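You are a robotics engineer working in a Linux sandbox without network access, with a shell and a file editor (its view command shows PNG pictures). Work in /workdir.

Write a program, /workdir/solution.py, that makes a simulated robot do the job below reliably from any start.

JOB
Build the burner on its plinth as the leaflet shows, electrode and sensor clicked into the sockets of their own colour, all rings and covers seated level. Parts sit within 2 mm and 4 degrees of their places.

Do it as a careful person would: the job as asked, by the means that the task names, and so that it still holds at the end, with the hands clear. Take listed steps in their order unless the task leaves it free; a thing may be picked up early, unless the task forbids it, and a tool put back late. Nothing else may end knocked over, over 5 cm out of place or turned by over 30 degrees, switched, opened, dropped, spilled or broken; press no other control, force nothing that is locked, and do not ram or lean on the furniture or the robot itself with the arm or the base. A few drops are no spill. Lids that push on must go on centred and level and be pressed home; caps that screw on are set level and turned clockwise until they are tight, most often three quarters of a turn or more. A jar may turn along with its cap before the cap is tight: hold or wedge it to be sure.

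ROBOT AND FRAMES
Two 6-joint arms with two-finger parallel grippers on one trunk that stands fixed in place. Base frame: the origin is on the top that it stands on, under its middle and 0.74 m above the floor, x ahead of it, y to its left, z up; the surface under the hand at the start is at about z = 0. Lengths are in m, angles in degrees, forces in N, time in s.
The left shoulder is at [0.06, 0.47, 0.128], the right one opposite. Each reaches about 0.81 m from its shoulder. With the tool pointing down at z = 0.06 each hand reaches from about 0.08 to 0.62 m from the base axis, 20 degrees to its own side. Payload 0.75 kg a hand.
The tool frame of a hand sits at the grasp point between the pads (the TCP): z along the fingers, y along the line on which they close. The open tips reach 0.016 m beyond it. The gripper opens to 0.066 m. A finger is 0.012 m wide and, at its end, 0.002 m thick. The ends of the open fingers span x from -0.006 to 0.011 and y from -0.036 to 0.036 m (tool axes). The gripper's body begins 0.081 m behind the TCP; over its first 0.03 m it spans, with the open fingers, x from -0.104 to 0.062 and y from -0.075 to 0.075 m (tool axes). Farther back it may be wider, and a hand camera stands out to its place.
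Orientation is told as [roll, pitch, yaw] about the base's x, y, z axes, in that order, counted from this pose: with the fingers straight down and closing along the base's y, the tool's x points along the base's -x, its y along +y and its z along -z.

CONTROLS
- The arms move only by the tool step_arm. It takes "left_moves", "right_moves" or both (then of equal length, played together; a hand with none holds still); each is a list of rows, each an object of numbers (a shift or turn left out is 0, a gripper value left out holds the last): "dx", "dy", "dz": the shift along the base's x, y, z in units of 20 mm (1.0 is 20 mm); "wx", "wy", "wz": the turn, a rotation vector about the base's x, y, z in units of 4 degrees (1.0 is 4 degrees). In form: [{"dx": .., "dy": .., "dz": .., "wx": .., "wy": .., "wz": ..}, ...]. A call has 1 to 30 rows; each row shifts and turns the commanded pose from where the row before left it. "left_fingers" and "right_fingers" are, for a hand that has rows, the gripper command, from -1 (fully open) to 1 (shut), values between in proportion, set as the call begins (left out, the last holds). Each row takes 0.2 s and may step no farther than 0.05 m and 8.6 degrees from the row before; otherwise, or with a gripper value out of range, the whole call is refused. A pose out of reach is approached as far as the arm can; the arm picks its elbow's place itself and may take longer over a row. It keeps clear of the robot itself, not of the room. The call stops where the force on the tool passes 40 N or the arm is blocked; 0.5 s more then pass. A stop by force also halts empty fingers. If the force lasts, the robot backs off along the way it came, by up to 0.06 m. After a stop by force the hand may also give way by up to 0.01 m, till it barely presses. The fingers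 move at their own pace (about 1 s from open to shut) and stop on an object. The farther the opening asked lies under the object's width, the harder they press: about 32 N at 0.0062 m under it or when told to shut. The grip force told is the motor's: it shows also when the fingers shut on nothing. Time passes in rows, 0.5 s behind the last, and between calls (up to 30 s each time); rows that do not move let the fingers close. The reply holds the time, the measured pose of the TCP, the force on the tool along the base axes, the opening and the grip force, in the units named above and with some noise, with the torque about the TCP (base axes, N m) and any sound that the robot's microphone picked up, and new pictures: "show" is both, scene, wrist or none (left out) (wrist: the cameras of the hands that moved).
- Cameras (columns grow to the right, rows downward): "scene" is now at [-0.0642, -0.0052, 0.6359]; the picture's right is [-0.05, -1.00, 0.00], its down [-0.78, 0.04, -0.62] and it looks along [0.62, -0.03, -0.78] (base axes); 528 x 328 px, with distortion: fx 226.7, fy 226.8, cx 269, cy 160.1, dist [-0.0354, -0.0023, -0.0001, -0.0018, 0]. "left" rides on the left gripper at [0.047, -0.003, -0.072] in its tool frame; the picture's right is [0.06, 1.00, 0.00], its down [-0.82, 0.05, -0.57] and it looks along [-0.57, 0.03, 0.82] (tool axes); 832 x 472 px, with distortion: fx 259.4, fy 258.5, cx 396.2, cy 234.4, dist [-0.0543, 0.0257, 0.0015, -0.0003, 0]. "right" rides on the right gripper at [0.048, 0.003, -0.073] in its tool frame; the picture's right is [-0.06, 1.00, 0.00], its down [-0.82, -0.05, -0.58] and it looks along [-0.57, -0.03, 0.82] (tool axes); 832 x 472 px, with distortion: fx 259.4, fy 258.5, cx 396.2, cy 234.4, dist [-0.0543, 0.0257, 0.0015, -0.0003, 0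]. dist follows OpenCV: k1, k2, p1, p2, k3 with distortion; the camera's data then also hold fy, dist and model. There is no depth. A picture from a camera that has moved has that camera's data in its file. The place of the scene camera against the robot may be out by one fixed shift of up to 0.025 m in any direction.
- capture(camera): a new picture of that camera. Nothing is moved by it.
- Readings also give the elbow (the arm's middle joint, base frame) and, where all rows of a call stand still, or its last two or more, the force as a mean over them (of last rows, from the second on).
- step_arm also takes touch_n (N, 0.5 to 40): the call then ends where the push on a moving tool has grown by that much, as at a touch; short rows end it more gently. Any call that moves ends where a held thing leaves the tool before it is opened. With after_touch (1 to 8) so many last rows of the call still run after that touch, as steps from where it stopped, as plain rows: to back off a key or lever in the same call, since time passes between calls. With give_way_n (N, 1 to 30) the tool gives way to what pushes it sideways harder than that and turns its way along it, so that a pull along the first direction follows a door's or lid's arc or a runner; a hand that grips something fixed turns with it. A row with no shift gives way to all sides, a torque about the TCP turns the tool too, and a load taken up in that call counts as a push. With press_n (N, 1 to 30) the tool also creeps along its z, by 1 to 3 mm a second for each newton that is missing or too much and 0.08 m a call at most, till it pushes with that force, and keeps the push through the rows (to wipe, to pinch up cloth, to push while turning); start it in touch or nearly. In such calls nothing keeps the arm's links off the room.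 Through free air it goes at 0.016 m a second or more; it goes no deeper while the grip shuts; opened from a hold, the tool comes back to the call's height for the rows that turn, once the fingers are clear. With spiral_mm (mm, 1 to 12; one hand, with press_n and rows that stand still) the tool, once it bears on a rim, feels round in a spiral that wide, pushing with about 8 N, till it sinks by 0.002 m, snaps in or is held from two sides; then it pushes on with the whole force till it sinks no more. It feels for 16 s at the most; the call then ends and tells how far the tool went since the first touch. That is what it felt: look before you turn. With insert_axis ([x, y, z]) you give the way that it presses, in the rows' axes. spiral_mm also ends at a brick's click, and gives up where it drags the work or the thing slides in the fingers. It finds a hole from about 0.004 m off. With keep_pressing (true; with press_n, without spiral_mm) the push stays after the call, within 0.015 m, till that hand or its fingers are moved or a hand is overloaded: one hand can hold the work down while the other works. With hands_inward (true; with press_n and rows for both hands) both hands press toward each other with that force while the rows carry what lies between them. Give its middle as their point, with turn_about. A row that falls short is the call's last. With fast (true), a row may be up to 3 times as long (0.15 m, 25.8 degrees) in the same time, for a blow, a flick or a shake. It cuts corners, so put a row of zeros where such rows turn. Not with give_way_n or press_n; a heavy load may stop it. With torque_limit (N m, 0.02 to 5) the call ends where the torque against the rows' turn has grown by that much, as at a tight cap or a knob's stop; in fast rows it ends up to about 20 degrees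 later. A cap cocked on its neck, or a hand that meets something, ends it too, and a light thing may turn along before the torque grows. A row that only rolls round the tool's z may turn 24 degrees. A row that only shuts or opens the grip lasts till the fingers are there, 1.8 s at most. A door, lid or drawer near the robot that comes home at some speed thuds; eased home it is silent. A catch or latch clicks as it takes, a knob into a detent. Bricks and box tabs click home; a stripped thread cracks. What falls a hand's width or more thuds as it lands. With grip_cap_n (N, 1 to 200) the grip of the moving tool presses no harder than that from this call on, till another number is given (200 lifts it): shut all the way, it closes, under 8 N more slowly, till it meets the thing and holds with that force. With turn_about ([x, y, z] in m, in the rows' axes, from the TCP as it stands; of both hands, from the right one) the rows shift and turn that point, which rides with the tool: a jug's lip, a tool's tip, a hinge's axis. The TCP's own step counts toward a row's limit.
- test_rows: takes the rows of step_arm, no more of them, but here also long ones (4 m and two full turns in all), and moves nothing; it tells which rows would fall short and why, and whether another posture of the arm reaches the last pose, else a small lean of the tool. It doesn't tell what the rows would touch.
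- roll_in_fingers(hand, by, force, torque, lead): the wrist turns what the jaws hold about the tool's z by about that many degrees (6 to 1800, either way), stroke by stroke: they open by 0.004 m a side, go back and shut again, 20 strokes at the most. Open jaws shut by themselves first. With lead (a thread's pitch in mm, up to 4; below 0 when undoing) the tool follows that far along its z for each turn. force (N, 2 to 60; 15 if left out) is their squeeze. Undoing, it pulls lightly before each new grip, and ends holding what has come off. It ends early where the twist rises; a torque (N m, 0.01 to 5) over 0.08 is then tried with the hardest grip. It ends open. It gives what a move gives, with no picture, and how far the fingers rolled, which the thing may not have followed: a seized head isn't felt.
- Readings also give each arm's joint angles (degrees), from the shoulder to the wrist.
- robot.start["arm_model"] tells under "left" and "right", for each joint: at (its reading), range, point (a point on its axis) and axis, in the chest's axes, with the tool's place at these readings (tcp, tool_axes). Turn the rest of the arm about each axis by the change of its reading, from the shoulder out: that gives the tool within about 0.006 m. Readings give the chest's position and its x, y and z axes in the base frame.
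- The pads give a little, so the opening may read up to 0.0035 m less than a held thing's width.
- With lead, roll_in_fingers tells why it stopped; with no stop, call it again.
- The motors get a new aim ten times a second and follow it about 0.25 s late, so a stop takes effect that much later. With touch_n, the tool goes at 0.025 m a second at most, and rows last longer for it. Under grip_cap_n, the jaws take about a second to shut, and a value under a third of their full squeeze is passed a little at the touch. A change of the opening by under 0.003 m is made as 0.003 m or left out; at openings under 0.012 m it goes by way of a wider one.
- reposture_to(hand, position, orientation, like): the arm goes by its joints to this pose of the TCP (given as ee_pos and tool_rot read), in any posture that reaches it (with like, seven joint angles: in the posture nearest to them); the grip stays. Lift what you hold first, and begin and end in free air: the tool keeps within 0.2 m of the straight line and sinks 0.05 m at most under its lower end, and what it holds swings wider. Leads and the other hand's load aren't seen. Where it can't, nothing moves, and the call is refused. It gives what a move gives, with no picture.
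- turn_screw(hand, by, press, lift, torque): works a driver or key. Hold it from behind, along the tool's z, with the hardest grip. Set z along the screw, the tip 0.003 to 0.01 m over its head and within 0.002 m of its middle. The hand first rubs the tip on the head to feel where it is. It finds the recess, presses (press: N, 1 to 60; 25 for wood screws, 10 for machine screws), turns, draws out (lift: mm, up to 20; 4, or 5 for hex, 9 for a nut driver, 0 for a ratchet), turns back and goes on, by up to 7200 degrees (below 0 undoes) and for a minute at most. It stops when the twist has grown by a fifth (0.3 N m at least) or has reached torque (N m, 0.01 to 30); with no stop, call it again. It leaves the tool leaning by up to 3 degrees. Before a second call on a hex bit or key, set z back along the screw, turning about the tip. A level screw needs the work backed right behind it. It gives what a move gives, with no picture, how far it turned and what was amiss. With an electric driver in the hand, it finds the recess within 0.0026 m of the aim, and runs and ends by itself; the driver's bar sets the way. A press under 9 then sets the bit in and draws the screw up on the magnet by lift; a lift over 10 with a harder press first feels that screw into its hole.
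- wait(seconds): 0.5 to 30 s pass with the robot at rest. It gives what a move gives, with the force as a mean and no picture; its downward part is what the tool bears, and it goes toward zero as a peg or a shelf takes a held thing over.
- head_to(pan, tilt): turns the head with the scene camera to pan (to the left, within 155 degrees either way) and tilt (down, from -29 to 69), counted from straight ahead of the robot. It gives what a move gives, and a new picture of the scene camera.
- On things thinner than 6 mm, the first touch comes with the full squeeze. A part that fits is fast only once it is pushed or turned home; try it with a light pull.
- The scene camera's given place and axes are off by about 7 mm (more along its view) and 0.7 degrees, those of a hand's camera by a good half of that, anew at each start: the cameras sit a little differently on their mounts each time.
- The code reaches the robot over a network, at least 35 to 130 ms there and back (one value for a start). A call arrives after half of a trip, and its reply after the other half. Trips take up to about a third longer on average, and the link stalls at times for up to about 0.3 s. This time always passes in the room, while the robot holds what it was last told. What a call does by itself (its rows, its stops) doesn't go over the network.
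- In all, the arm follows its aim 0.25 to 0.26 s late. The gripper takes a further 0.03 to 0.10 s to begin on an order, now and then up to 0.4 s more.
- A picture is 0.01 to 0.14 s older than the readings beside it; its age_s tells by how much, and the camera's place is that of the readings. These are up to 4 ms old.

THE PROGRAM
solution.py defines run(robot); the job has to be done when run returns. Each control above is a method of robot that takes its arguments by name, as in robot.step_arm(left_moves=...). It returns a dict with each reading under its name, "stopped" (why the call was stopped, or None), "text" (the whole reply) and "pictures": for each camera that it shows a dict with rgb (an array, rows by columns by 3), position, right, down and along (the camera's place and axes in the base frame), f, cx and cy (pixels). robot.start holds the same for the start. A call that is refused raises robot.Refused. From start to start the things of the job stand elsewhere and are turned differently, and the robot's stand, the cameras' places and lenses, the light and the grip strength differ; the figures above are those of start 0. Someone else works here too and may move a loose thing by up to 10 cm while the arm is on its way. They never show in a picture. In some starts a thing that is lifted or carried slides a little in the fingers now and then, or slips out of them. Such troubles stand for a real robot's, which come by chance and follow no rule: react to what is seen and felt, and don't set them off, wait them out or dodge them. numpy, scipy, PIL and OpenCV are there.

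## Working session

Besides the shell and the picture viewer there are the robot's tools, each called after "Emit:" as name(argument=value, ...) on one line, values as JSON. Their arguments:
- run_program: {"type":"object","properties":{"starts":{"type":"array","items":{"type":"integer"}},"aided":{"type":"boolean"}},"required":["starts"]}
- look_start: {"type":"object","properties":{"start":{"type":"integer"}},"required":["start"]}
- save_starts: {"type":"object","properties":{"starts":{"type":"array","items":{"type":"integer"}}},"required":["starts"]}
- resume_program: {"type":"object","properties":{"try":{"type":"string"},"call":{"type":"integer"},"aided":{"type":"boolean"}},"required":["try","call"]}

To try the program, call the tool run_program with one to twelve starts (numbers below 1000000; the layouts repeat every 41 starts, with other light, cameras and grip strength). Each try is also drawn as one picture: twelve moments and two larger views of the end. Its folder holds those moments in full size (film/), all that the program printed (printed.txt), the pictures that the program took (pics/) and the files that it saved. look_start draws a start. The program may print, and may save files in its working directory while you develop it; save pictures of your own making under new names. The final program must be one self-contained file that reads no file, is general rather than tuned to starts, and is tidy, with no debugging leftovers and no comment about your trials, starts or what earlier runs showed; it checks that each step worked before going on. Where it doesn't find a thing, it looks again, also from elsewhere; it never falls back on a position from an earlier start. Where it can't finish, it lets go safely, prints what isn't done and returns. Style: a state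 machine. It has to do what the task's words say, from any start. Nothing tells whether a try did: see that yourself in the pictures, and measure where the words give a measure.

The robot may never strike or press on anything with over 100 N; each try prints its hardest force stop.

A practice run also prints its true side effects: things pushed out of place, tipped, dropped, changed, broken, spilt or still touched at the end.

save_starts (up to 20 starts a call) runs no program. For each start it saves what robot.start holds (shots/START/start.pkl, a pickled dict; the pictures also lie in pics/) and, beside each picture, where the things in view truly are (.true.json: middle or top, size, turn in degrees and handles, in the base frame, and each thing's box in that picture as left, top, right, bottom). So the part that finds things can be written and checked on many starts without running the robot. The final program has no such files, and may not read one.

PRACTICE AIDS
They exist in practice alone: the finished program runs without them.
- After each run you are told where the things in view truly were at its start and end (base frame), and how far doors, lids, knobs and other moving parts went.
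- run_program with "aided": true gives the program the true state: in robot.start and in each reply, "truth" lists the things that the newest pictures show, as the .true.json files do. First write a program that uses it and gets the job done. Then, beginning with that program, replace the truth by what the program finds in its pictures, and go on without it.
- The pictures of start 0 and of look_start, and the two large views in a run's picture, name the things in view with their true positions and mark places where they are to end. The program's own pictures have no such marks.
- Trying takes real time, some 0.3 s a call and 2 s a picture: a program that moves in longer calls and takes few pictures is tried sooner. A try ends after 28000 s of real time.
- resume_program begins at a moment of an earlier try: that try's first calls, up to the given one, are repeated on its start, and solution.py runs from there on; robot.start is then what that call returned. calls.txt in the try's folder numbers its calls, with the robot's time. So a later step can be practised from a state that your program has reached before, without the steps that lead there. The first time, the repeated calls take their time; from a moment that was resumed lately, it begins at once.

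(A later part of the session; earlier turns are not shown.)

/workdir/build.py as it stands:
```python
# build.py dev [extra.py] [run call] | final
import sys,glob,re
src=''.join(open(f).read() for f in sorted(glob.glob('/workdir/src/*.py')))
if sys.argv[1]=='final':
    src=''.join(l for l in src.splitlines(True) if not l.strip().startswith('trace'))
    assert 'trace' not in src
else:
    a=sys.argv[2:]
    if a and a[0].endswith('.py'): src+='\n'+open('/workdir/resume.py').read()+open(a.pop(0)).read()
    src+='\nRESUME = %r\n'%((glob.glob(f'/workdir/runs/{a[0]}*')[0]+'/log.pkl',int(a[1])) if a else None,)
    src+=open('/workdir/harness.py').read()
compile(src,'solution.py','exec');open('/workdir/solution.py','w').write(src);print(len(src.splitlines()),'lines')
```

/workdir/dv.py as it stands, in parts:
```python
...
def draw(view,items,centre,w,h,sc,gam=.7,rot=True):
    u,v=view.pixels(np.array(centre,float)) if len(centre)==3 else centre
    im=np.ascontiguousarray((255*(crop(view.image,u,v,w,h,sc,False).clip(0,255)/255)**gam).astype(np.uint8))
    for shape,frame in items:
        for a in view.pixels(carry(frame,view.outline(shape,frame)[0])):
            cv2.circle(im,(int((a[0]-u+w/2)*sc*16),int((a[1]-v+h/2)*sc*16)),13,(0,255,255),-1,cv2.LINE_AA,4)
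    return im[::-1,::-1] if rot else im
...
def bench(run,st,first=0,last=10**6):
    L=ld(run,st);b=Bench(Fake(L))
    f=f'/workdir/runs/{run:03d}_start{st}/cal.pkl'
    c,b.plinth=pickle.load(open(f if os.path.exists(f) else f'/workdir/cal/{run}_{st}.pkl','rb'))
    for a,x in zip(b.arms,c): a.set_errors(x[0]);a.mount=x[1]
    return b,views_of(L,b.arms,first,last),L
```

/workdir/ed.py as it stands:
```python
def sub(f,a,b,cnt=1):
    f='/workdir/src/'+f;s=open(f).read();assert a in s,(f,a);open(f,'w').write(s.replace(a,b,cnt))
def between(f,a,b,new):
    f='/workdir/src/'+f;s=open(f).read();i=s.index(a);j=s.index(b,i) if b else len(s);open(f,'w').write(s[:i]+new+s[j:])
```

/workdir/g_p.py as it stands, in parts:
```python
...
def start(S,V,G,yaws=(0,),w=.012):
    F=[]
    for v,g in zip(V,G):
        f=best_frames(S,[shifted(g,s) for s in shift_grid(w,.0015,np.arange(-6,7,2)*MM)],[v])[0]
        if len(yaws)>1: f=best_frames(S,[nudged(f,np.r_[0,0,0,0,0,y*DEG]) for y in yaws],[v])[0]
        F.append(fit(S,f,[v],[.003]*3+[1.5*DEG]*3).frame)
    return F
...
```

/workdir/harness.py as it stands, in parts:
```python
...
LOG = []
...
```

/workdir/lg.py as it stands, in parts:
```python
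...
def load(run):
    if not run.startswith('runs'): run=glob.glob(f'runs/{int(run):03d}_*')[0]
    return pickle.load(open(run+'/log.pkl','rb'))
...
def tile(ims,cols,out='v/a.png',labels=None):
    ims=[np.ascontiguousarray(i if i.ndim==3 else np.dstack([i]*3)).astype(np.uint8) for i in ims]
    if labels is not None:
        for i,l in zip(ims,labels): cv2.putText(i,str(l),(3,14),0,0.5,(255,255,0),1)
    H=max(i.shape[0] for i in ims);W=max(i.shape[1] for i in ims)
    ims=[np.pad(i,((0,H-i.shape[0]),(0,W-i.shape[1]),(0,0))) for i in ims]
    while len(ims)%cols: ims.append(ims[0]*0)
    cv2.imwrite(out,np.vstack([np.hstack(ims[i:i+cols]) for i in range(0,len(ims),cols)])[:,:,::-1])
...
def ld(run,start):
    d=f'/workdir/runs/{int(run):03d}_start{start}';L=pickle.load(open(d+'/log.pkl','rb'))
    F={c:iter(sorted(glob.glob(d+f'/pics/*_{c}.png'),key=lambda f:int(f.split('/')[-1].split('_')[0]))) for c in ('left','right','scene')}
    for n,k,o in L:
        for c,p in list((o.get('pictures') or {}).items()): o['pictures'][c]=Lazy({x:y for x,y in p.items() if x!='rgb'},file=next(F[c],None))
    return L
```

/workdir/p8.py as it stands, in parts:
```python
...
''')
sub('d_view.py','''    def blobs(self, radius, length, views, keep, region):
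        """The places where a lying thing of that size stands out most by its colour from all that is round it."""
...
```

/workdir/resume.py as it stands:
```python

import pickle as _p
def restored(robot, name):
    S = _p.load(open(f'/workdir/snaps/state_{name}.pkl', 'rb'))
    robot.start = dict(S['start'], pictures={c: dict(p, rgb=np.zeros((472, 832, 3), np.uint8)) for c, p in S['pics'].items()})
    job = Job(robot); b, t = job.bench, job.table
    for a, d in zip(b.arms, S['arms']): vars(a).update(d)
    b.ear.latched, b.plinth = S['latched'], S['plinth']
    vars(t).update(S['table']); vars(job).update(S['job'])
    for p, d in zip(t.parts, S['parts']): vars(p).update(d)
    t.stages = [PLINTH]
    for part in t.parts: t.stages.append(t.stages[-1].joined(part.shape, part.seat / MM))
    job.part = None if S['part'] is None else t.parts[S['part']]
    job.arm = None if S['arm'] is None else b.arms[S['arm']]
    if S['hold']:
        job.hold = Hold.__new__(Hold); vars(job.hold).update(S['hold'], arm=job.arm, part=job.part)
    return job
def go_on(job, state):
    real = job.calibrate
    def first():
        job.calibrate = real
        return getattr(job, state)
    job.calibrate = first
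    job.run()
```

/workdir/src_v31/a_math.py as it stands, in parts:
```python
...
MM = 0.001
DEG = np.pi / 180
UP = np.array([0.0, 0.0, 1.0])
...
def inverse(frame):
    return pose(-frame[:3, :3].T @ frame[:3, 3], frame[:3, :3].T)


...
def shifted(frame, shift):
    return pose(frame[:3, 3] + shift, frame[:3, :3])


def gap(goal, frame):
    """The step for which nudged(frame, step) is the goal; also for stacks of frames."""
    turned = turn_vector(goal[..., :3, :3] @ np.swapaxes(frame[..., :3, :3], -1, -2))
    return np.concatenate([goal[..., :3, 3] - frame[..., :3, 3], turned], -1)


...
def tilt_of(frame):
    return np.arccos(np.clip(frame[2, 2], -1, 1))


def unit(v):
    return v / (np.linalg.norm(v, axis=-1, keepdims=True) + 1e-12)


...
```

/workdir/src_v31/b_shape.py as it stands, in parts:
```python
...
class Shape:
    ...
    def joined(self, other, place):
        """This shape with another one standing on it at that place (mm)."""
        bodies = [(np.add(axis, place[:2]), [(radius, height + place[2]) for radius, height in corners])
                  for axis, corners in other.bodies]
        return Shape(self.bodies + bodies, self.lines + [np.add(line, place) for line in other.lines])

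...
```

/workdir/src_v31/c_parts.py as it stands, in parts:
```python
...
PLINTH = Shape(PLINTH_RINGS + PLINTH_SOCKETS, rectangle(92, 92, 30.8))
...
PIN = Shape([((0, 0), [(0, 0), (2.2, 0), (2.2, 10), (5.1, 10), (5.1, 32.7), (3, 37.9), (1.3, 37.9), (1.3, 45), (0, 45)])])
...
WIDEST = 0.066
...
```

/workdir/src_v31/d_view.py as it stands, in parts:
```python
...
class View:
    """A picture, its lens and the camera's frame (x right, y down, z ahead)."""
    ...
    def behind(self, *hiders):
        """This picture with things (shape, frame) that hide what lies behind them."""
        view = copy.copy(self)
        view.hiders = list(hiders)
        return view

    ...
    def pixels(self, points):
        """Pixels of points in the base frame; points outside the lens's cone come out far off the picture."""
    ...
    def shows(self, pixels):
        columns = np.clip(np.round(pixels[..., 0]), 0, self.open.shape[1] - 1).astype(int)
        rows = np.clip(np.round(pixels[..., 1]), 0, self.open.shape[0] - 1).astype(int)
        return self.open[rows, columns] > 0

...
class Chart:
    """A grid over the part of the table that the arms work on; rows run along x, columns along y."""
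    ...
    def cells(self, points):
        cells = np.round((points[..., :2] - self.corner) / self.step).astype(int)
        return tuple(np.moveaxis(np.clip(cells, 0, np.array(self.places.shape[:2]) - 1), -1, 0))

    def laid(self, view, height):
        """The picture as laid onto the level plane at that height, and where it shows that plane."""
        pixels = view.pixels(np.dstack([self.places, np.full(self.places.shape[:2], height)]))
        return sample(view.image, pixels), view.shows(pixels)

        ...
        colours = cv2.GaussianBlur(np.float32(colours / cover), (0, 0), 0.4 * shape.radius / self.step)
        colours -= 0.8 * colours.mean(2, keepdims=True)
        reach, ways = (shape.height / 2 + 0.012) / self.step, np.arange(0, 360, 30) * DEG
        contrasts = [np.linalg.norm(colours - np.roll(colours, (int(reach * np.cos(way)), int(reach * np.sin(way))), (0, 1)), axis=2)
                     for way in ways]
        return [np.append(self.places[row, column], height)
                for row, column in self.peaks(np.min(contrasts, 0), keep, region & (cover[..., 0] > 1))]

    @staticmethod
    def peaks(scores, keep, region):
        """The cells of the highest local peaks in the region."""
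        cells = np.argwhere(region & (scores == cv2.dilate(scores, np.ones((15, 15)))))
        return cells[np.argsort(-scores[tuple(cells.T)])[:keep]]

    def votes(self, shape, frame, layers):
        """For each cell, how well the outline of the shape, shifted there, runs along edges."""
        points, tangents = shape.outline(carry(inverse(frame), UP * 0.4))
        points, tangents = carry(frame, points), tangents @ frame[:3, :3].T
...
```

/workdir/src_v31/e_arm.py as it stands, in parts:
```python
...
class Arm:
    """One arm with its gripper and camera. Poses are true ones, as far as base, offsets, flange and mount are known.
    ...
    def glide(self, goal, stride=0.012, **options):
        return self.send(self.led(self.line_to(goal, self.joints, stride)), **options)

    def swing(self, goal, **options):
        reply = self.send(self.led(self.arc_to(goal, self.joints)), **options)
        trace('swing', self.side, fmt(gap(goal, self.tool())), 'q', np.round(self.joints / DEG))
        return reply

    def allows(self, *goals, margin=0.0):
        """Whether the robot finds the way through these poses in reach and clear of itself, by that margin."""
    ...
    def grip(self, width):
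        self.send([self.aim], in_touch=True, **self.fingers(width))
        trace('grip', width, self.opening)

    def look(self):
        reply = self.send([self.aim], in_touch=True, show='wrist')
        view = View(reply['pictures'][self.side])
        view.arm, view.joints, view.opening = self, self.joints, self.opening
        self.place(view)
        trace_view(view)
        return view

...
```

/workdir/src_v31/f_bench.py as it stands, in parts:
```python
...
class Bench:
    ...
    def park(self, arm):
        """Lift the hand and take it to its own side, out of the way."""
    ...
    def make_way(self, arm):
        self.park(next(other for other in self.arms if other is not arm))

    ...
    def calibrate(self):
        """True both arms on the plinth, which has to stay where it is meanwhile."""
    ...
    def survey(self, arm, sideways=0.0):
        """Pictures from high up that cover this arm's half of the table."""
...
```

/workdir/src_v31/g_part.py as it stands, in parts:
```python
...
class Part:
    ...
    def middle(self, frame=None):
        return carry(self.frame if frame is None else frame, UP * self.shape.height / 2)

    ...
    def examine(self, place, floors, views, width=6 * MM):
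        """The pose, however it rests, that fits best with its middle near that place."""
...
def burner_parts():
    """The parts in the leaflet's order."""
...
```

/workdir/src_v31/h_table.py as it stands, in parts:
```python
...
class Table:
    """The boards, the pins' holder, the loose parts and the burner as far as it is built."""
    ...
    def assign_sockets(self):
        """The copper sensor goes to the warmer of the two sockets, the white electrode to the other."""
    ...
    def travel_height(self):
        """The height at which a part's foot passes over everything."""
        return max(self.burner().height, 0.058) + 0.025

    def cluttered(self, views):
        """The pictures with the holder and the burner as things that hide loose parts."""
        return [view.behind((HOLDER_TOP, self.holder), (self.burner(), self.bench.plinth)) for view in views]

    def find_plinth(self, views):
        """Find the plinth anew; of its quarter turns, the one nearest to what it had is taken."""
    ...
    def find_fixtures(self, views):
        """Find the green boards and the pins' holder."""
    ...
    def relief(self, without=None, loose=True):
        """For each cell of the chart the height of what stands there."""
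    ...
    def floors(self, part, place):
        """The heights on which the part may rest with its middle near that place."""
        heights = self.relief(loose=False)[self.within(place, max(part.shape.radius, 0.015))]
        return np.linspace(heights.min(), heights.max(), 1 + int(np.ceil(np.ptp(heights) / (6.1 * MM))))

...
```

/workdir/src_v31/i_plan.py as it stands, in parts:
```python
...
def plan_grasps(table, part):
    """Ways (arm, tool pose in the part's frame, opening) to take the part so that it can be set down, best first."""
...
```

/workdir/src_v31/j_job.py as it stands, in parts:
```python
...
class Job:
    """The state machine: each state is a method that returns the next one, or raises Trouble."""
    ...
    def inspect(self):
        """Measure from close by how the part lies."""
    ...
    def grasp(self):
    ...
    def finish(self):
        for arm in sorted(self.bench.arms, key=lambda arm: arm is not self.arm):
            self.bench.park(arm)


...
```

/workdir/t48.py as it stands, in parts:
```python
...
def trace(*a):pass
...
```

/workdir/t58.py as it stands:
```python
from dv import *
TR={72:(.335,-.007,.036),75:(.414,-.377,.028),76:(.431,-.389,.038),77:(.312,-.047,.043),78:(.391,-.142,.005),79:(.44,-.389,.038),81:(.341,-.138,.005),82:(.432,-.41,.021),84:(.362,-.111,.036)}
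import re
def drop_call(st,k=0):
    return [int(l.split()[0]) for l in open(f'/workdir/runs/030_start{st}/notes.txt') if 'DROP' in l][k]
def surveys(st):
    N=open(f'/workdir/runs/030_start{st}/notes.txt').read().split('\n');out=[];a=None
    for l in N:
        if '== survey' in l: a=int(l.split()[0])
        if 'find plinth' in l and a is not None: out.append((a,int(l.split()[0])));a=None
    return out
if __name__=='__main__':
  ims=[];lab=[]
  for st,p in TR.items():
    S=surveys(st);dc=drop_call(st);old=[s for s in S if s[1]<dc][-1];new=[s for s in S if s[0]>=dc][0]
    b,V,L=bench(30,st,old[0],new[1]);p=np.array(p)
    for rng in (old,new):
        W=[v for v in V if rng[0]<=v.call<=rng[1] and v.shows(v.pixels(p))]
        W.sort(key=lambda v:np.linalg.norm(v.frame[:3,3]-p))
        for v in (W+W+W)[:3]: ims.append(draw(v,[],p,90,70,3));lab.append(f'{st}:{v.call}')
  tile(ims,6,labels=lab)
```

View /workdir/v/a.png

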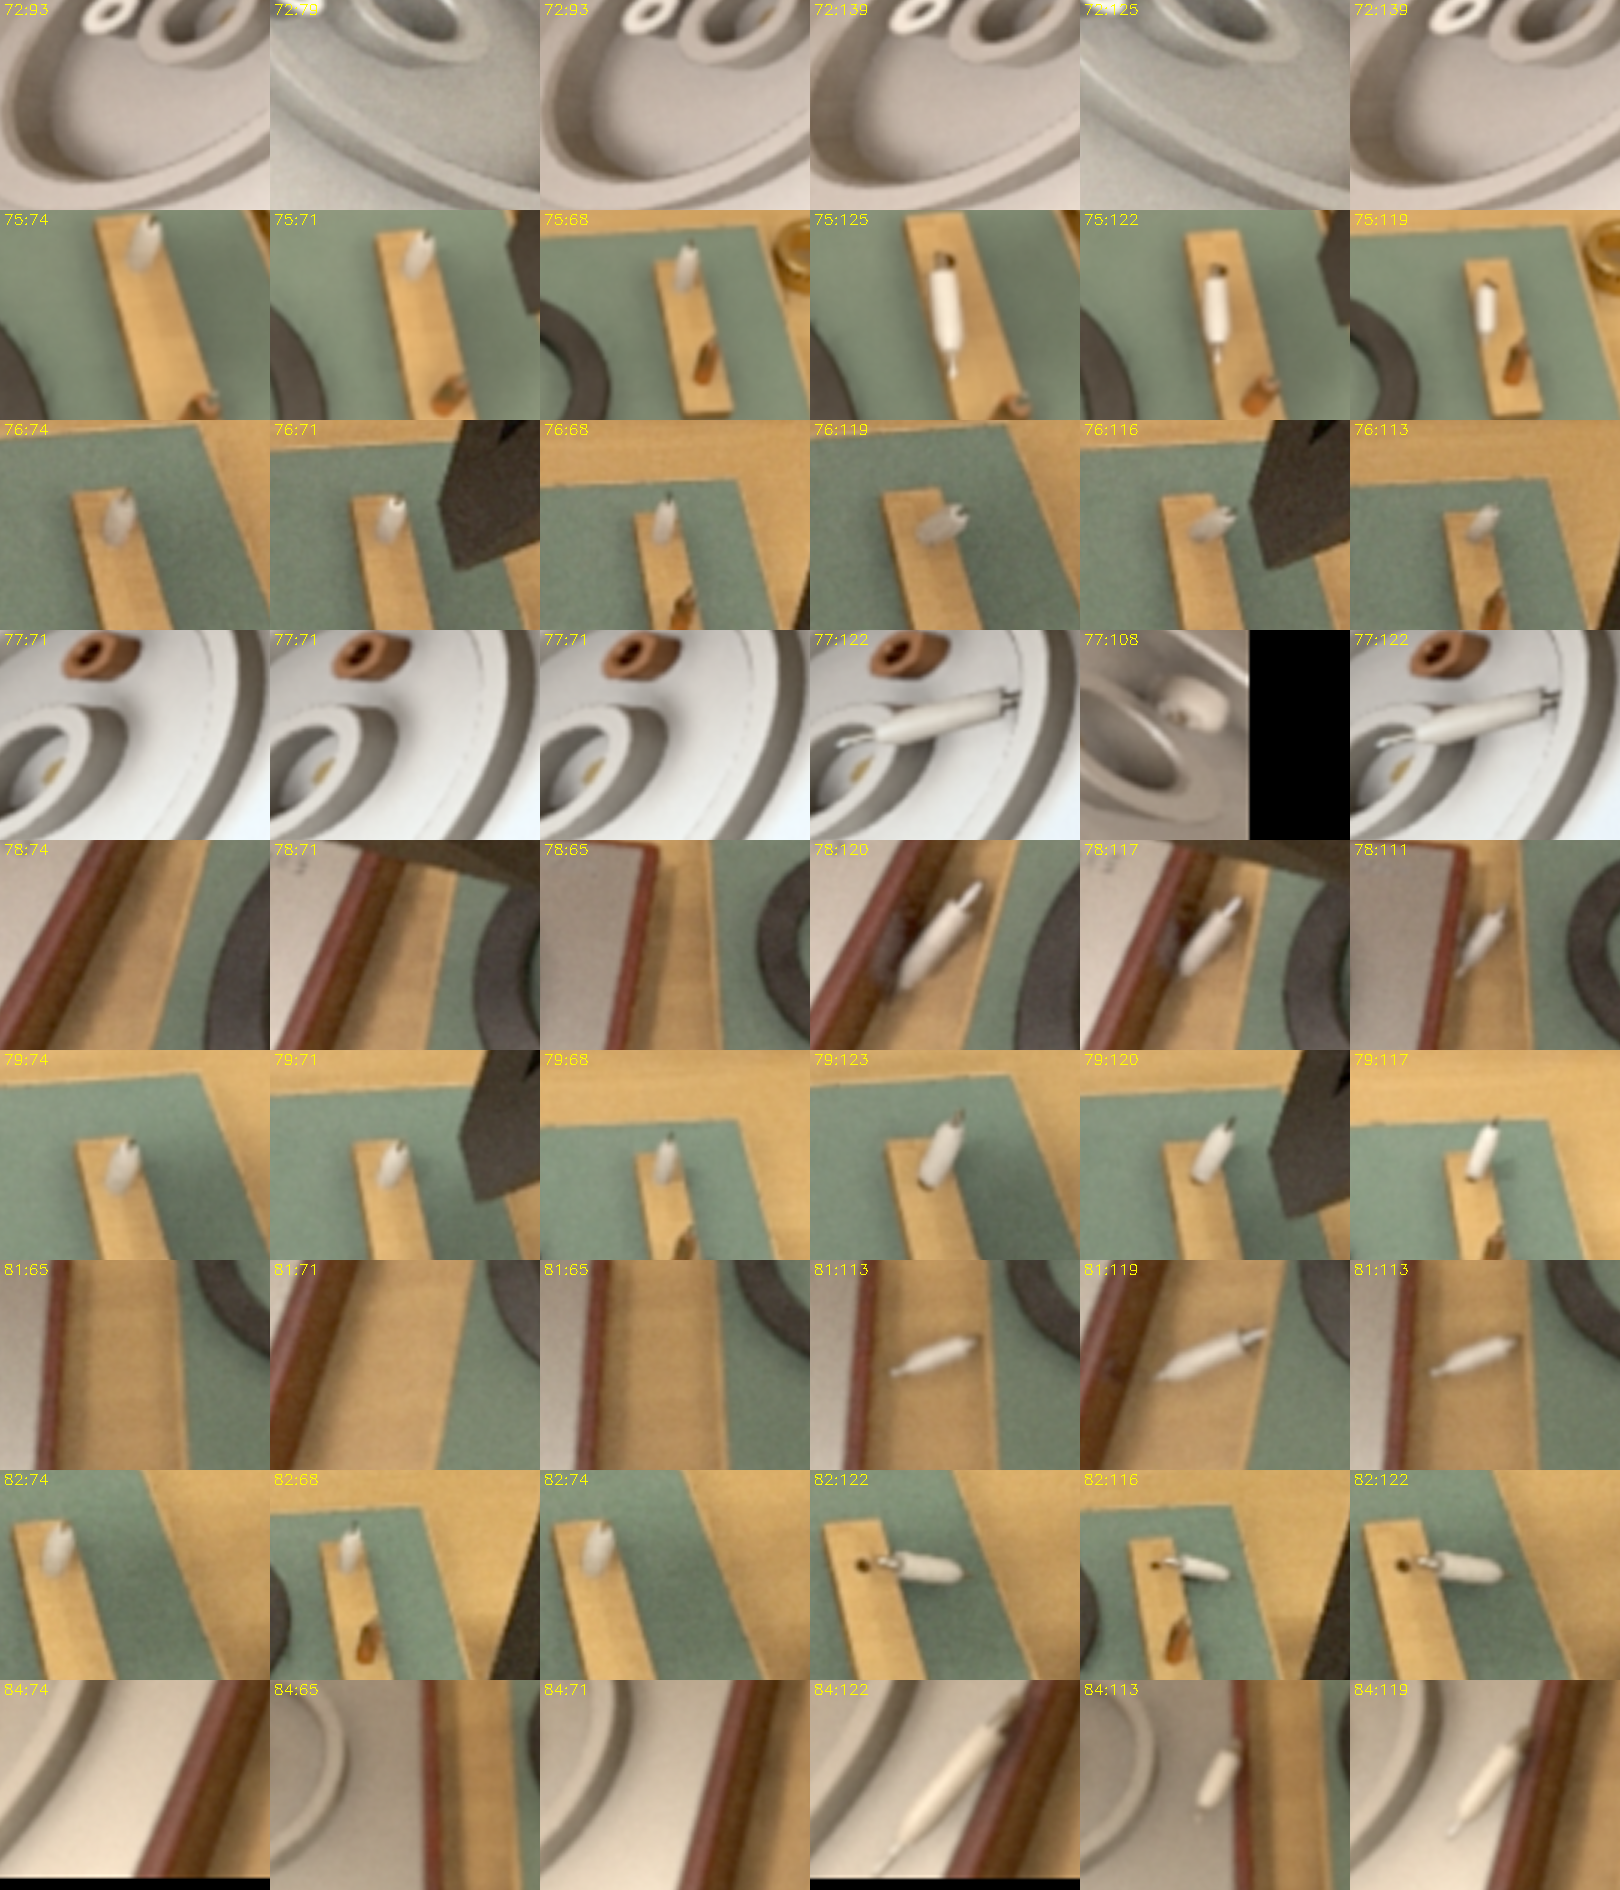

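```bash
cd /workdir; cat > hs.py <<'E'
# in-hand dataset
from dv import *
import dv
PARTS={p.name:p for p in burner_parts()}
class FArm:
    def __init__(s,d): s.d=d;s.mount=d['mount'];s.opening=d['opening'];s.side=d['side']
    def tool(s,j=None): return s.d['tool']
    place=Arm.place
def holds(key,names=None):
    r,st=key.split('_');D=pickle.load(open(f'/workdir/holds/{key}.pkl','rb'));L=ld(r,st)
    P=burner_parts();stages=[PLINTH]
    for p,s in zip(P,D[0]['seats']): p.seat=s;stages.append(stages[-1].joined(p.shape,s/MM))
    for h,g in itertools.groupby(D,key=lambda d:d['hold']):
        g=list(g);part=[p for p in P if p.name==g[0]['part']][0]
        if names and not any(n in part.name for n in names): continue
        for d in g:
            v=View(L[d['call']][2]['pictures'][d['side']]);a=FArm(d);v.arm,v.joints,v.opening,v.call=a,None,d['opening'],d['call'];a.place(v)
            d['view']=v if d['state']=='lift' else v.behind((stages[d['stage']],d['plinth0']));d['arm']=a
        yield part,g
def keys(): return sorted(os.path.basename(f)[:-4] for f in glob.glob('/workdir/holds/*_*.pkl'))
def truth(g):
    d=g[-1]
    if d['state']=='insert' and d['plinth'] is not None: return inverse(d['tool'])@d['plinth']@d['seat']
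def xz(frame,T):
    """foot's error along the tool's level x direction, upward, and pitch"""
    up=T[:3,2];ax=unit(np.cross([0,1.,0],-up));e=frame[:3,3]-T[:3,3]
    return np.array([e@ax/MM,e@up/MM,np.arcsin(frame[:3,2]@ax)/DEG])
E
cat > t59.py <<'E'
from hs import *
for k in keys():
    for part,g in holds(k,['spark','flame']):
        T=truth(g)
        if T is None: continue
        print(k,part.name[:5],'start %5.1f %5.1f %5.1f |'%tuple(xz(g[0]['gripped'],T)),' '.join(d['state'][0]+'(%.1f %.1f %.0f)'%tuple(xz(d['after'],T)) for d in g[:7]))
E
cat holds/log.txt | grep -c '^[0-9]'; python3 t59.py
```

```text
0
31_85 spark start   0.2   0.9   0.2 | l(-0.2 1.1 0) b(-0.2 1.1 0) a(-0.1 1.1 -0) a(-0.2 1.0 -0) i(0.0 0.9 -0)
31_85 flame start  -1.5  -0.8   2.2 | l(-0.7 1.3 -0) b(-0.9 1.4 0) a(-0.6 1.3 -0) a(-0.6 1.4 -1) i(-0.7 1.3 0)
31_86 spark start  -2.7   4.1  11.2 | l(-3.3 4.6 11) b(-6.2 1.8 10) a(-5.9 1.8 10) a(-5.9 1.7 9) i(-5.9 1.8 10) i(-3.3 3.2 4) w(-4.5 3.5 7)
31_86 flame start  -1.0  -1.7   1.8 | l(-1.4 -1.3 0) b(-1.4 -1.4 0) a(-1.3 -1.4 0) a(-1.3 -1.4 0) a(-1.3 -1.4 0) i(-1.4 -1.4 0) i(-1.2 1.3 4)
```

```bash
cd /workdir; cat holds/log.txt; ls holds; ps aux | grep dumph | head -5
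```

```text
31_85.pkl
31_86.pkl
log.txt
todo.txt
agent    12536  0.0  0.1   5260  4120 ?        S    04:06   0:00 sh -c cat holds/todo.txt | xargs -P 2 -L 1 python3 dumph.py
agent    12539  0.0  0.0   3528  2380 ?        S    04:06   0:00 xargs -P 2 -L 1 python3 dumph.py
agent    12694  0.0  0.0   4320  2648 ?        S    04:07   0:00 grep dumph
```

```bash
cd /workdir; cat > t60.py <<'E'
from t58 import *
def diff_picture(view,olds):
    old=min(olds,key=lambda o:np.linalg.norm(gap(o.frame,view.frame)*(1,1,1,.2,.2,.2)))
    return old
def changes(chart,views,olds,height):
    total,cover=0,1e-3
    for view in views:
        old=diff_picture(view,olds)
        (a,sa),(b,sb)=chart.laid(view,height),chart.laid(old,height)
        shown=sa&sb
        a,b=[np.log(i+12) for i in (a,b)]
        k=np.ones((3,3),np.uint8)
        if shown.sum()<100: continue
        b=b+np.median((a-b)[shown],0).astype(np.float32)
        d=np.maximum(a-cv2.dilate(b,k),cv2.erode(b,k)-a).clip(0)
        d=np.linalg.norm(d,axis=2)
        shown=cv2.erode(np.uint8(shown),np.ones((5,5)))
        total,cover=total+shown*np.minimum(d,0.25),cover+shown
    return total/(cover+0.5)
if __name__=='__main__':
  ims=[];lab=[];chart=Chart(1.5*MM)
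  for st,p in TR.items():
    S=surveys(st);dc=drop_call(st);old=[s for s in S if s[1]<dc][-1];new=[s for s in S if s[0]>=dc][0]
    b,V,L=bench(30,st,old[0],new[1]);p=np.array(p)
    O=[v for v in V if old[0]<=v.call<=old[1]];N=[v for v in V if new[0]<=v.call<=new[1]]
    D=np.max([cv2.GaussianBlur(np.float32(changes(chart,N,O,h*MM)),(0,0),2.5) for h in (5,20,35,50)],0)
    pk=chart.peaks(D,5,chart.places[...,0]<.53)
    print(st,p,[(tuple(np.round(chart.places[r,c],3).tolist()),round(float(D[r,c]),3)) for r,c in pk])
    im=np.uint8((D/0.12).clip(0,1)*255)[::-1,::-1];im=np.ascontiguousarray(np.dstack([im]*3));r,c=chart.cells(p)
    cv2.circle(im,(im.shape[1]-1-int(c),im.shape[0]-1-int(r)),25,(0,255,255),1);ims.append(cv2.resize(im,None,fx=.6,fy=.6));lab.append(st)
  tile(ims,3,labels=lab)
E
python3 t60.py
```

```text
72 [ 0.34 -0.01  0.04] [((0.384, -0.188), 0.204), ((0.097, 0.555), 0.187), ((0.409, -0.387), 0.182), ((0.434, -0.387), 0.182), ((0.286, 0.35), 0.179)]
75 [ 0.41 -0.38  0.03] [((0.416, -0.381), 0.198), ((0.274, -0.63), 0.071), ((0.28, -0.646), 0.068), ((0.27, -0.615), 0.062), ((0.264, -0.598), 0.056)]
76 [ 0.43 -0.39  0.04] [((0.427, -0.39), 0.132), ((0.452, -0.391), 0.129), ((0.502, 0.233), 0.088), ((0.487, 0.236), 0.079), ((0.458, 0.204), 0.075)]
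77 [ 0.31 -0.05  0.04] [((0.44, -0.379), 0.169), ((0.322, -0.051), 0.154), ((0.32, -0.006), 0.085), ((0.328, -0.082), 0.067), ((0.34, -0.096), 0.066)]
78 [ 0.39 -0.14  0.01] [((0.391, -0.148), 0.21), ((0.44, -0.388), 0.176), ((0.41, 0.233), 0.057), ((0.207, -0.6), 0.054), ((0.42, 0.174), 0.051)]
79 [ 0.44 -0.39  0.04] [((0.45, -0.394), 0.179), ((0.514, -0.099), 0.058), ((0.445, 0.266), 0.056), ((0.373, -0.486), 0.053), ((0.337, 0.005), 0.045)]
81 [ 0.34 -0.14  0.01] [((0.348, -0.145), 0.195), ((0.444, -0.385), 0.184), ((0.505, -0.21), 0.055), ((0.283, 0.416), 0.052), ((0.278, 0.403), 0.051)]
82 [ 0.43 -0.41  0.02] [((0.434, -0.402), 0.193), ((0.445, -0.379), 0.165), ((0.27, 0.359), 0.075), ((0.078, -0.603), 0.071), ((0.288, 0.378), 0.064)]
84 [ 0.36 -0.11  0.04] [((0.444, -0.39), 0.181), ((0.374, -0.121), 0.173), ((0.513, 0.207), 0.054), ((0.496, 0.212), 0.052), ((0.499, 0.155), 0.051)]
```

View /workdir/v/a.png

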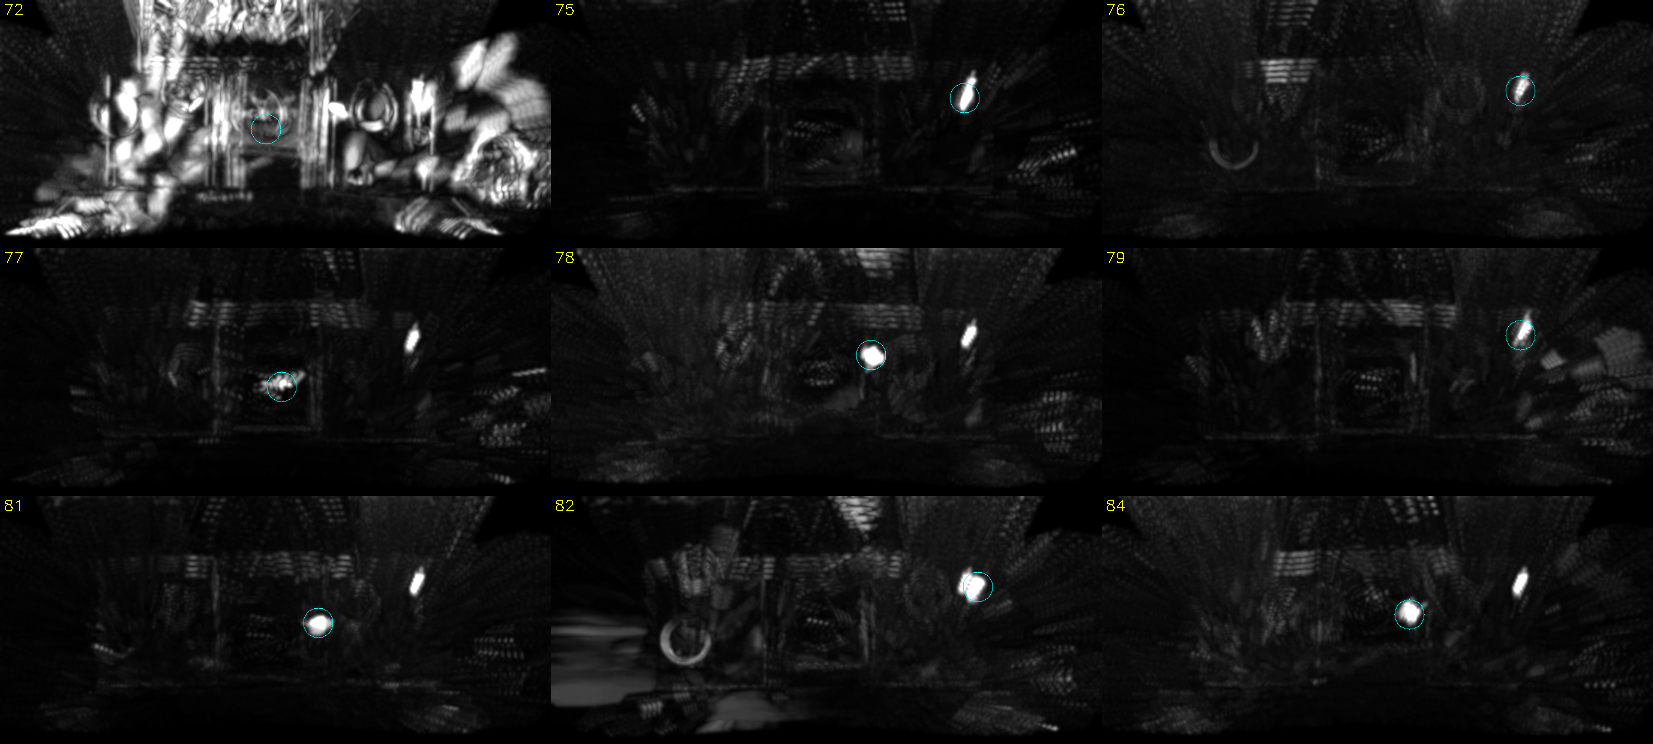

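```bash
cd /workdir; cat ed.py; cat > e1.py <<'E'
from ed import *
sub('d_view.py','''    @staticmethod
    def peaks(''','''    def changes(self, views, earlier, keep, region):
        """The places where the pictures differ most from earlier ones that were taken from the same stations."""
        twins = [(view, old) for view in views for old in earlier if np.abs(view.frame - old.frame)[:3, 3].max() < 0.015]
        heights = np.arange(5, 51, 7.5) * MM
        scores = np.zeros((len(heights),) + self.places.shape[:2], np.float32)
        for score, height in zip(scores, heights):
            total, cover = np.zeros_like(score), 0.5
            for view, old in twins:
                (now, shown), (then, shown_then) = self.laid(view, height), self.laid(old, height)
                now, then = np.log(now / view.brightness + 0.1), np.log(then / old.brightness + 0.1)
                beyond = np.maximum(now - cv2.dilate(then, None), cv2.erode(then, None) - now).clip(0)
                shown = cv2.erode(np.uint8(shown & shown_then), np.ones((5, 5)))
                total, cover = total + shown * np.linalg.norm(beyond, axis=2).clip(0, 0.25), cover + shown
            score[:] = cv2.GaussianBlur(total / cover, (0, 0), 4)
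        return [np.append(self.places[row, column], heights[scores[:, row, column].argmax()])
                for row, column in self.peaks(scores.max(0), keep, region & (scores.max(0) > 0.04))]

    @staticmethod
    def peaks(''')
E
python3 e1.py; cat > t61.py <<'E'
from t58 import *
TR[72]=(.385,-.186,.018)
ims=[];lab=[];chart=Chart(1.5*MM)
for st,p in TR.items():
    if st==72: continue
    S=surveys(st);dc=drop_call(st);old=[s for s in S if s[1]<dc][-1];new=[s for s in S if s[0]>=dc][0]
    b,V,L=bench(30,st,old[0],new[1]);p=np.array(p)
    O=[v for v in V if old[0]<=v.call<=old[1]];N=[v for v in V if new[0]<=v.call<=new[1]]
    t=time.process_time();pk=chart.changes(N,O,6,chart.places[...,0]<.53)
    print(st,[np.round((q-p)/MM).astype(int).tolist() for q in pk],round(time.process_time()-t,1))
E
python3 t61.py; cat holds/log.txt | grep -c '^[0-9]'
```

```text
def sub(f,a,b,cnt=1):
    f='/workdir/src/'+f;s=open(f).read();assert a in s,(f,a);open(f,'w').write(s.replace(a,b,cnt))
def between(f,a,b,new):
    f='/workdir/src/'+f;s=open(f).read();i=s.index(a);j=s.index(b,i) if b else len(s);open(f,'w').write(s[:i]+new+s[j:])
75 [[12, -10, -23], [-44, 677, 22], [-26, 550, -8], [94, 145, -23], [-135, -269, -23], [-56, -95, -23]] 6.7
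76 [[22, -5, -33], [-59, 689, 5], [71, 622, -33], [-73, -86, -33], [-103, -152, 12], [-6, -192, -33]] 5.6
77 [[127, -331, -38], [10, -4, -8], [55, 347, 7], [73, -364, -38], [72, 234, -30], [130, -366, -38]] 5.7
78 [[-2, -3, 15], [55, -249, 8], [-18, 442, 30], [119, -84, 0], [36, 433, 45], [9, -360, 30]] 5.5
79 [[24, -16, -33], [-72, 689, 12], [83, 611, 12], [-56, -83, -25], [10, 674, -33], [-70, 586, 12]] 5.1
81 [[5, -3, 0], [107, -250, 8], [38, 440, 0], [8, 795, 22], [166, -247, 0], [17, 597, 0]] 6.0
82 [[6, 5, -8], [18, 29, -8], [-62, 708, 29], [-47, -4, -16], [13, 702, -16], [28, 676, -16]] 5.4
84 [[11, -4, -8], [89, -282, -31], [4, 409, 14], [17, 284, -16], [-9, -372, -31], [-21, -436, -31]] 5.6
3
```

```bash
cd /workdir; cat > e1.py <<'E'
from ed import *
between('d_view.py','    def changes(','    @staticmethod\n    def peaks(','''    def changes(self, views, earlier, heights, keep, region):
        """The places at these heights where the pictures differ most from earlier ones from the same stations."""
        total, cover = 0 * heights, 0.5
        for view, old in itertools.product(views, earlier):
            if np.abs(view.frame - old.frame)[:3, 3].max() < 0.015:
                (now, shown), (then, shown_then) = self.laid(view, heights), self.laid(old, heights)
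                now, then = np.log(now / view.brightness + 0.1), np.log(then / old.brightness + 0.1)
                beyond = np.maximum(now - cv2.dilate(then, None), cv2.erode(then, None) - now).clip(0)
                shown = cv2.erode(np.uint8(shown & shown_then), np.ones((5, 5)))
                total, cover = total + shown * np.linalg.norm(beyond, axis=2).clip(0, 0.25), cover + shown
        scores = cv2.GaussianBlur(total / cover, (0, 0), 4)
        return [np.append(self.places[row, column], heights[row, column])
                for row, column in self.peaks(scores, keep, region & (scores > 0.04))]

''')
E
python3 e1.py; cat > t61.py <<'E'
from t58 import *
import dv
def case(st):
    S=surveys(st);dc=drop_call(st);old=[s for s in S if s[1]<dc][-1];new=[s for s in S if s[0]>=dc][0]
    b,V,L=bench(30,st,0,new[1])
    O=[v for v in V if old[0]<=v.call<=old[1]];N=[v for v in V if new[0]<=v.call<=new[1]]
    b.views=[v for v in V if v.call<old[0]][-12:]
    t=Table(b);t.assign_sockets();t.find_plinth(O);t.find_fixtures(O);t.find_fixtures(N);b.views=[]
    return t,O,N,L
if __name__=='__main__':
  ims=[];lab=[]
  for st,p in TR.items():
    if st==72: continue
    t,O,N,L=case(st);p=np.array(p);chart=t.chart
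    pk=chart.changes(N,O,t.relief(loose=False)+7*MM,6,chart.places[...,0]<.53)
    print(st,[np.round((q-p)/MM).astype(int).tolist() for q in pk])
    part=t.parts[0];part.tilts=(0,25,50,70,90,110);W=t.cluttered(N)
    for q in pk[:3]:
        t0=time.process_time();seen=part.examine(q,t.floors(part,q),W,12*MM)
        print('   ',round(seen.match,2),seen.tint,np.round((part.middle(seen.frame)-p)/MM,1),round(tilt_of(seen.frame)/DEG),round(time.process_time()-t0,1))
        if np.linalg.norm((q-p)[:2])<.025:
            v=min([v for v in W if v.shows(v.pixels(p))],key=lambda v:np.linalg.norm(v.frame[:3,3]-p));ims.append(draw(v,[(PIN,seen.frame)],p,80,70,4));lab.append(st)
  tile(ims,5,labels=lab)
E
python3 t61.py
```

```text
75 [[-1, -2, 2], [-36, 679, -9], [-26, 550, -9], [93, 145, -21], [-56, -95, -21], [-140, -254, -9]]
    0.4 [1.63 0.15] [ 6.9 -2.6 -3.6] 116 4.1
    0.01 [0.66 0.05] [-25.3 665.8 -10. ] 72 2.3
    0.05 [0.43 0.05] [-20.6 555.4  -3.7] 103 2.1
76 [[10, -4, -8], [-52, 691, -19], [70, 622, -31], [-73, -86, -31], [-7, -188, -31], [-34, -200, -31]]
    0.28 [1.14 0.24] [ 1.8  0.7 -3.5] 23 3.9
    0.01 [0.69 0.12] [-59.8 702.4 -17.5] 117 1.8
    0.1 [0.62 0.19] [ 79.2 615.8 -14.8] 73 5.2
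77 [[113, -325, -13], [10, -4, -4], [62, 350, -24], [68, -360, -24], [70, 236, -24], [122, -360, -24]]
    0.23 [1.02 0.3 ] [ 126.5 -325.   -20.2] 86 3.8
    0.3 [1.76 0.07] [ 3.2 -7.5  9. ] 24 2.2
    0.01 [0.64 0.09] [ 74.5 357.4 -14.8] 50 1.5
78 [[4, -3, 2], [45, -243, 25], [-14, 444, 14], [117, -84, 2], [51, 432, 14], [21, -381, 2]]
    0.22 [0.98 0.2 ] [-4.8 -2.  17.1] 67 10.1
    0.16 [0.99 0.34] [  59.3 -245.3   14.8] 108 3.9
    0.02 [0.72 0.08] [-19.5 435.8  31.7] 24 1.5
79 [[14, -8, -8], [-62, 689, -19], [-55, -86, -31], [2, 674, -19], [-61, 575, -19], [-59, -139, -31]]
    0.25 [1.3  0.16] [  5.5  -2.3 -13.9] 104 4.0
    0.03 [0.62 0.04] [-55.8 675.8  -6.7] 24 2.1
    0.03 [1.14 0.44] [-65.8 -75.9 -31.4] 70 1.1
81 [[5, -4, 2], [98, -244, 25], [35, 440, 14], [8, 795, 2], [164, -246, 2], [17, 596, 2]]
    0.23 [1.16 0.24] [2.2 3.2 3.2] 76 1.2
    0.04 [1.09 0.48] [ 104.9 -244.5   13.1] 118 3.9
    0.04 [0.66 0.06] [ 20.2 432.9  21. ] 70 1.6
82 [[1, 10, -2], [7, 34, 9], [-54, 712, -2], [-51, 1, -2], [6, 702, -2], [-51, 593, -2]]
    0.27 [1.13 0.15] [2.7 7.  1. ] 115 2.8
    0.03 [1.02 0.44] [-2.8 28.8  7.5] 42 3.8
    0.03 [0.49 0.03] [-45.4 704.4  19.1] 24 1.9
84 [[76, -274, -6], [4, -7, 3], [14, 411, -17], [17, 285, -17], [-9, -370, -29], [-22, -435, -29]]
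    0.16 [1.03 0.39] [  87.3 -275.2  -12. ] 107 3.6
    0.14 [1.36 0.19] [ 6.5  0.4 -7.8] 52 7.9
    0.04 [0.68 0.07] [ 15.5 399.  -12.3] 85 2.4
```

View /workdir/v/a.png

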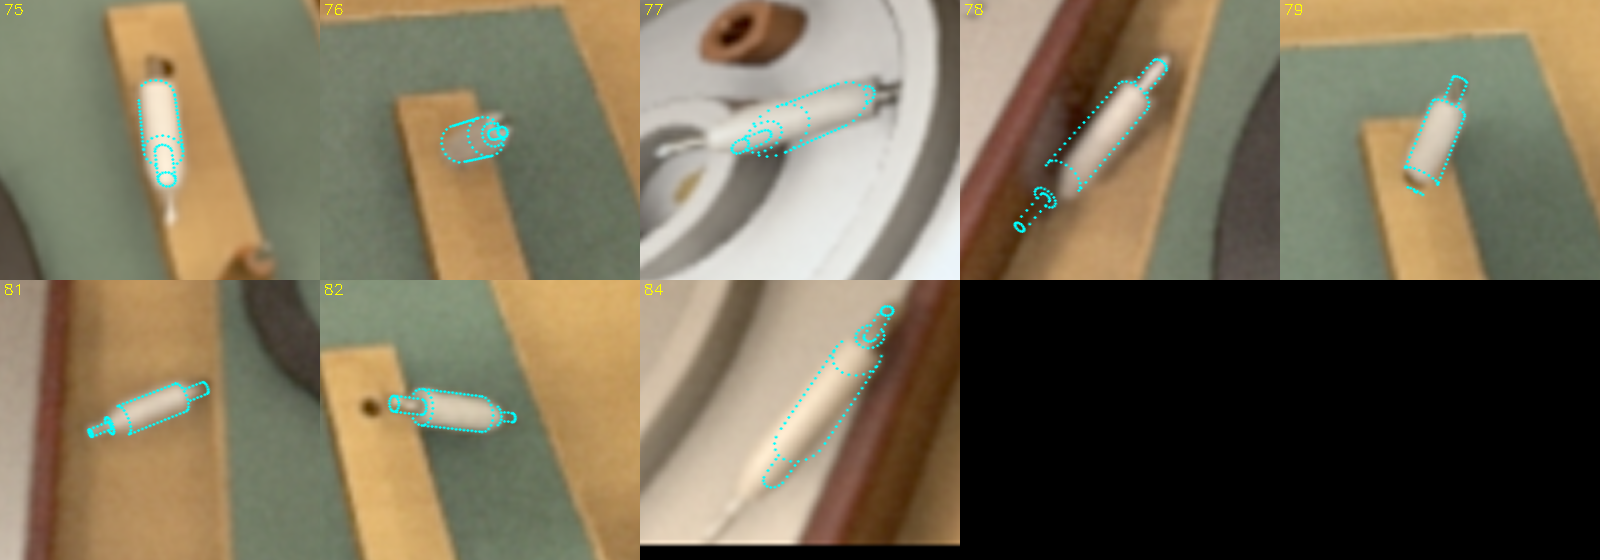

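```bash
cd /workdir; cat > ex18.py <<'E'
# practice: each pin and the tube is let fall once; then pictures are taken of where it lies
def run(robot):
    job = Job(robot); bench, table = job.bench, job.table
    rng = np.random.default_rng(int(abs(robot.start['left_ee_pos'][0] + robot.start['right_ee_pos'][1]) * 1e4) + 7)
    job.calibrate(); job.survey()
    def look_all():
        first = len(LOG)
        for arm in sorted(bench.arms, key=lambda arm: arm is not job.arm): bench.park(arm)
        trace('== survey')
        for arm in bench.arms: bench.survey(arm)
        trace('find plinth')
        return {t['name']: t for _, _, o in LOG[first:] for t in (o.get('truth') or [])}
    for part in table.parts[:3]:
        try:
            job.part = part; job.plinth = bench.plinth
            job.arm = plan_grasps(table, part)[0][0]
            job.inspect(); job.grasp()
            arm = job.arm; start = arm.tool(); up = table.travel_height() - part.frame[2, 3]
            if rng.random() < 0.4:
                arm.glide(shifted(start, UP * up * rng.uniform(0.5, 1)), 6 * MM)
            else:
                arm.glide(shifted(start, UP * up), 6 * MM)
                arm.swing(shifted(arm.tool(), (bench.plinth[:3, 3] - start[:3, 3]) * (1, 1, 0) * rng.uniform(0.1, 1.0)))
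            trace('DROP', part.name, job.hold.place()[:3, 3])
            arm.grip(WIDEST); job.hold = None
            T = look_all()
            trace('TRUTH', part.name, T.get(part.name))
            place = np.array(T[part.name]['middle']) + rng.normal(0, 0.004, 3)
            arm = job.arm = bench.arms[int(place[1] < 0.02)]
            bench.make_way(arm)
            trace('CLOSE', part.name)
            for station in ((0, 8, 18), (0, 8, -18), (0, -12, 10), (0, 25, 0), (70, 0, 0), (-70, 0, 0)):
                goal = bench.station(arm, place, 0.085, *station)
                if arm.allows(goal):
                    arm.swing(goal); arm.look()
            trace('DONE', part.name)
        except (Trouble, KeyError) as e:
            trace('TROUBLE', e)
            if job.arm.opening < 0.05: job.arm.grip(WIDEST)
    job.finish()
E
cat holds/log.txt | grep -c '^[0-9]'; python3 build.py dev ex18.py; cat shots/0/pics/*scene.true.json | head -c 900
```

```text
7
1958 lines
{"time_s": 0.0, "things": [{"name": "burner plinth", "centre": [0.336, -0.032, 0.023], "size": [0.2, 0.2, 0.045], "yaw": 89.0, "tilt": 0, "foot_top_z": [0.0, 0.045], "box": [234, 156, 304, 214]}, {"name": "mixing tube", "centre": [0.157, 0.085, 0.017], "size": [0.027, 0.027, 0.034], "yaw": 160.0, "tilt": 0, "foot_top_z": [0.0, 0.034], "box": [221, 234, 232, 247]}, {"name": "spoked burner head", "centre": [0.471, 0.287, 0.023], "size": [0.12, 0.12, 0.022], "yaw": -162.0, "tilt": 0, "foot_top_z": [0.012, 0.034], "box": [155, 138, 192, 167]}, {"name": "brass flame ring", "centre": [0.305, 0.312, 0.019], "size": [0.12, 0.12, 0.014], "yaw": 165.0, "tilt": 0, "foot_top_z": [0.012, 0.026], "box": [133, 177, 176, 215]}, {"name": "black cover ring", "centre": [0.411, -0.289, 0.019], "size": [0.125, 0.125, 0.013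], "yaw": -169.0, "tilt": 0, "foot_top_z": [0.012, 0.025], "box": [323, 145, 360, 176]}
```

```bash
cd /workdir; sed -i "s/\['middle'\]/['centre']/" ex18.py; python3 build.py dev ex18.py
```

```text
1958 lines
```

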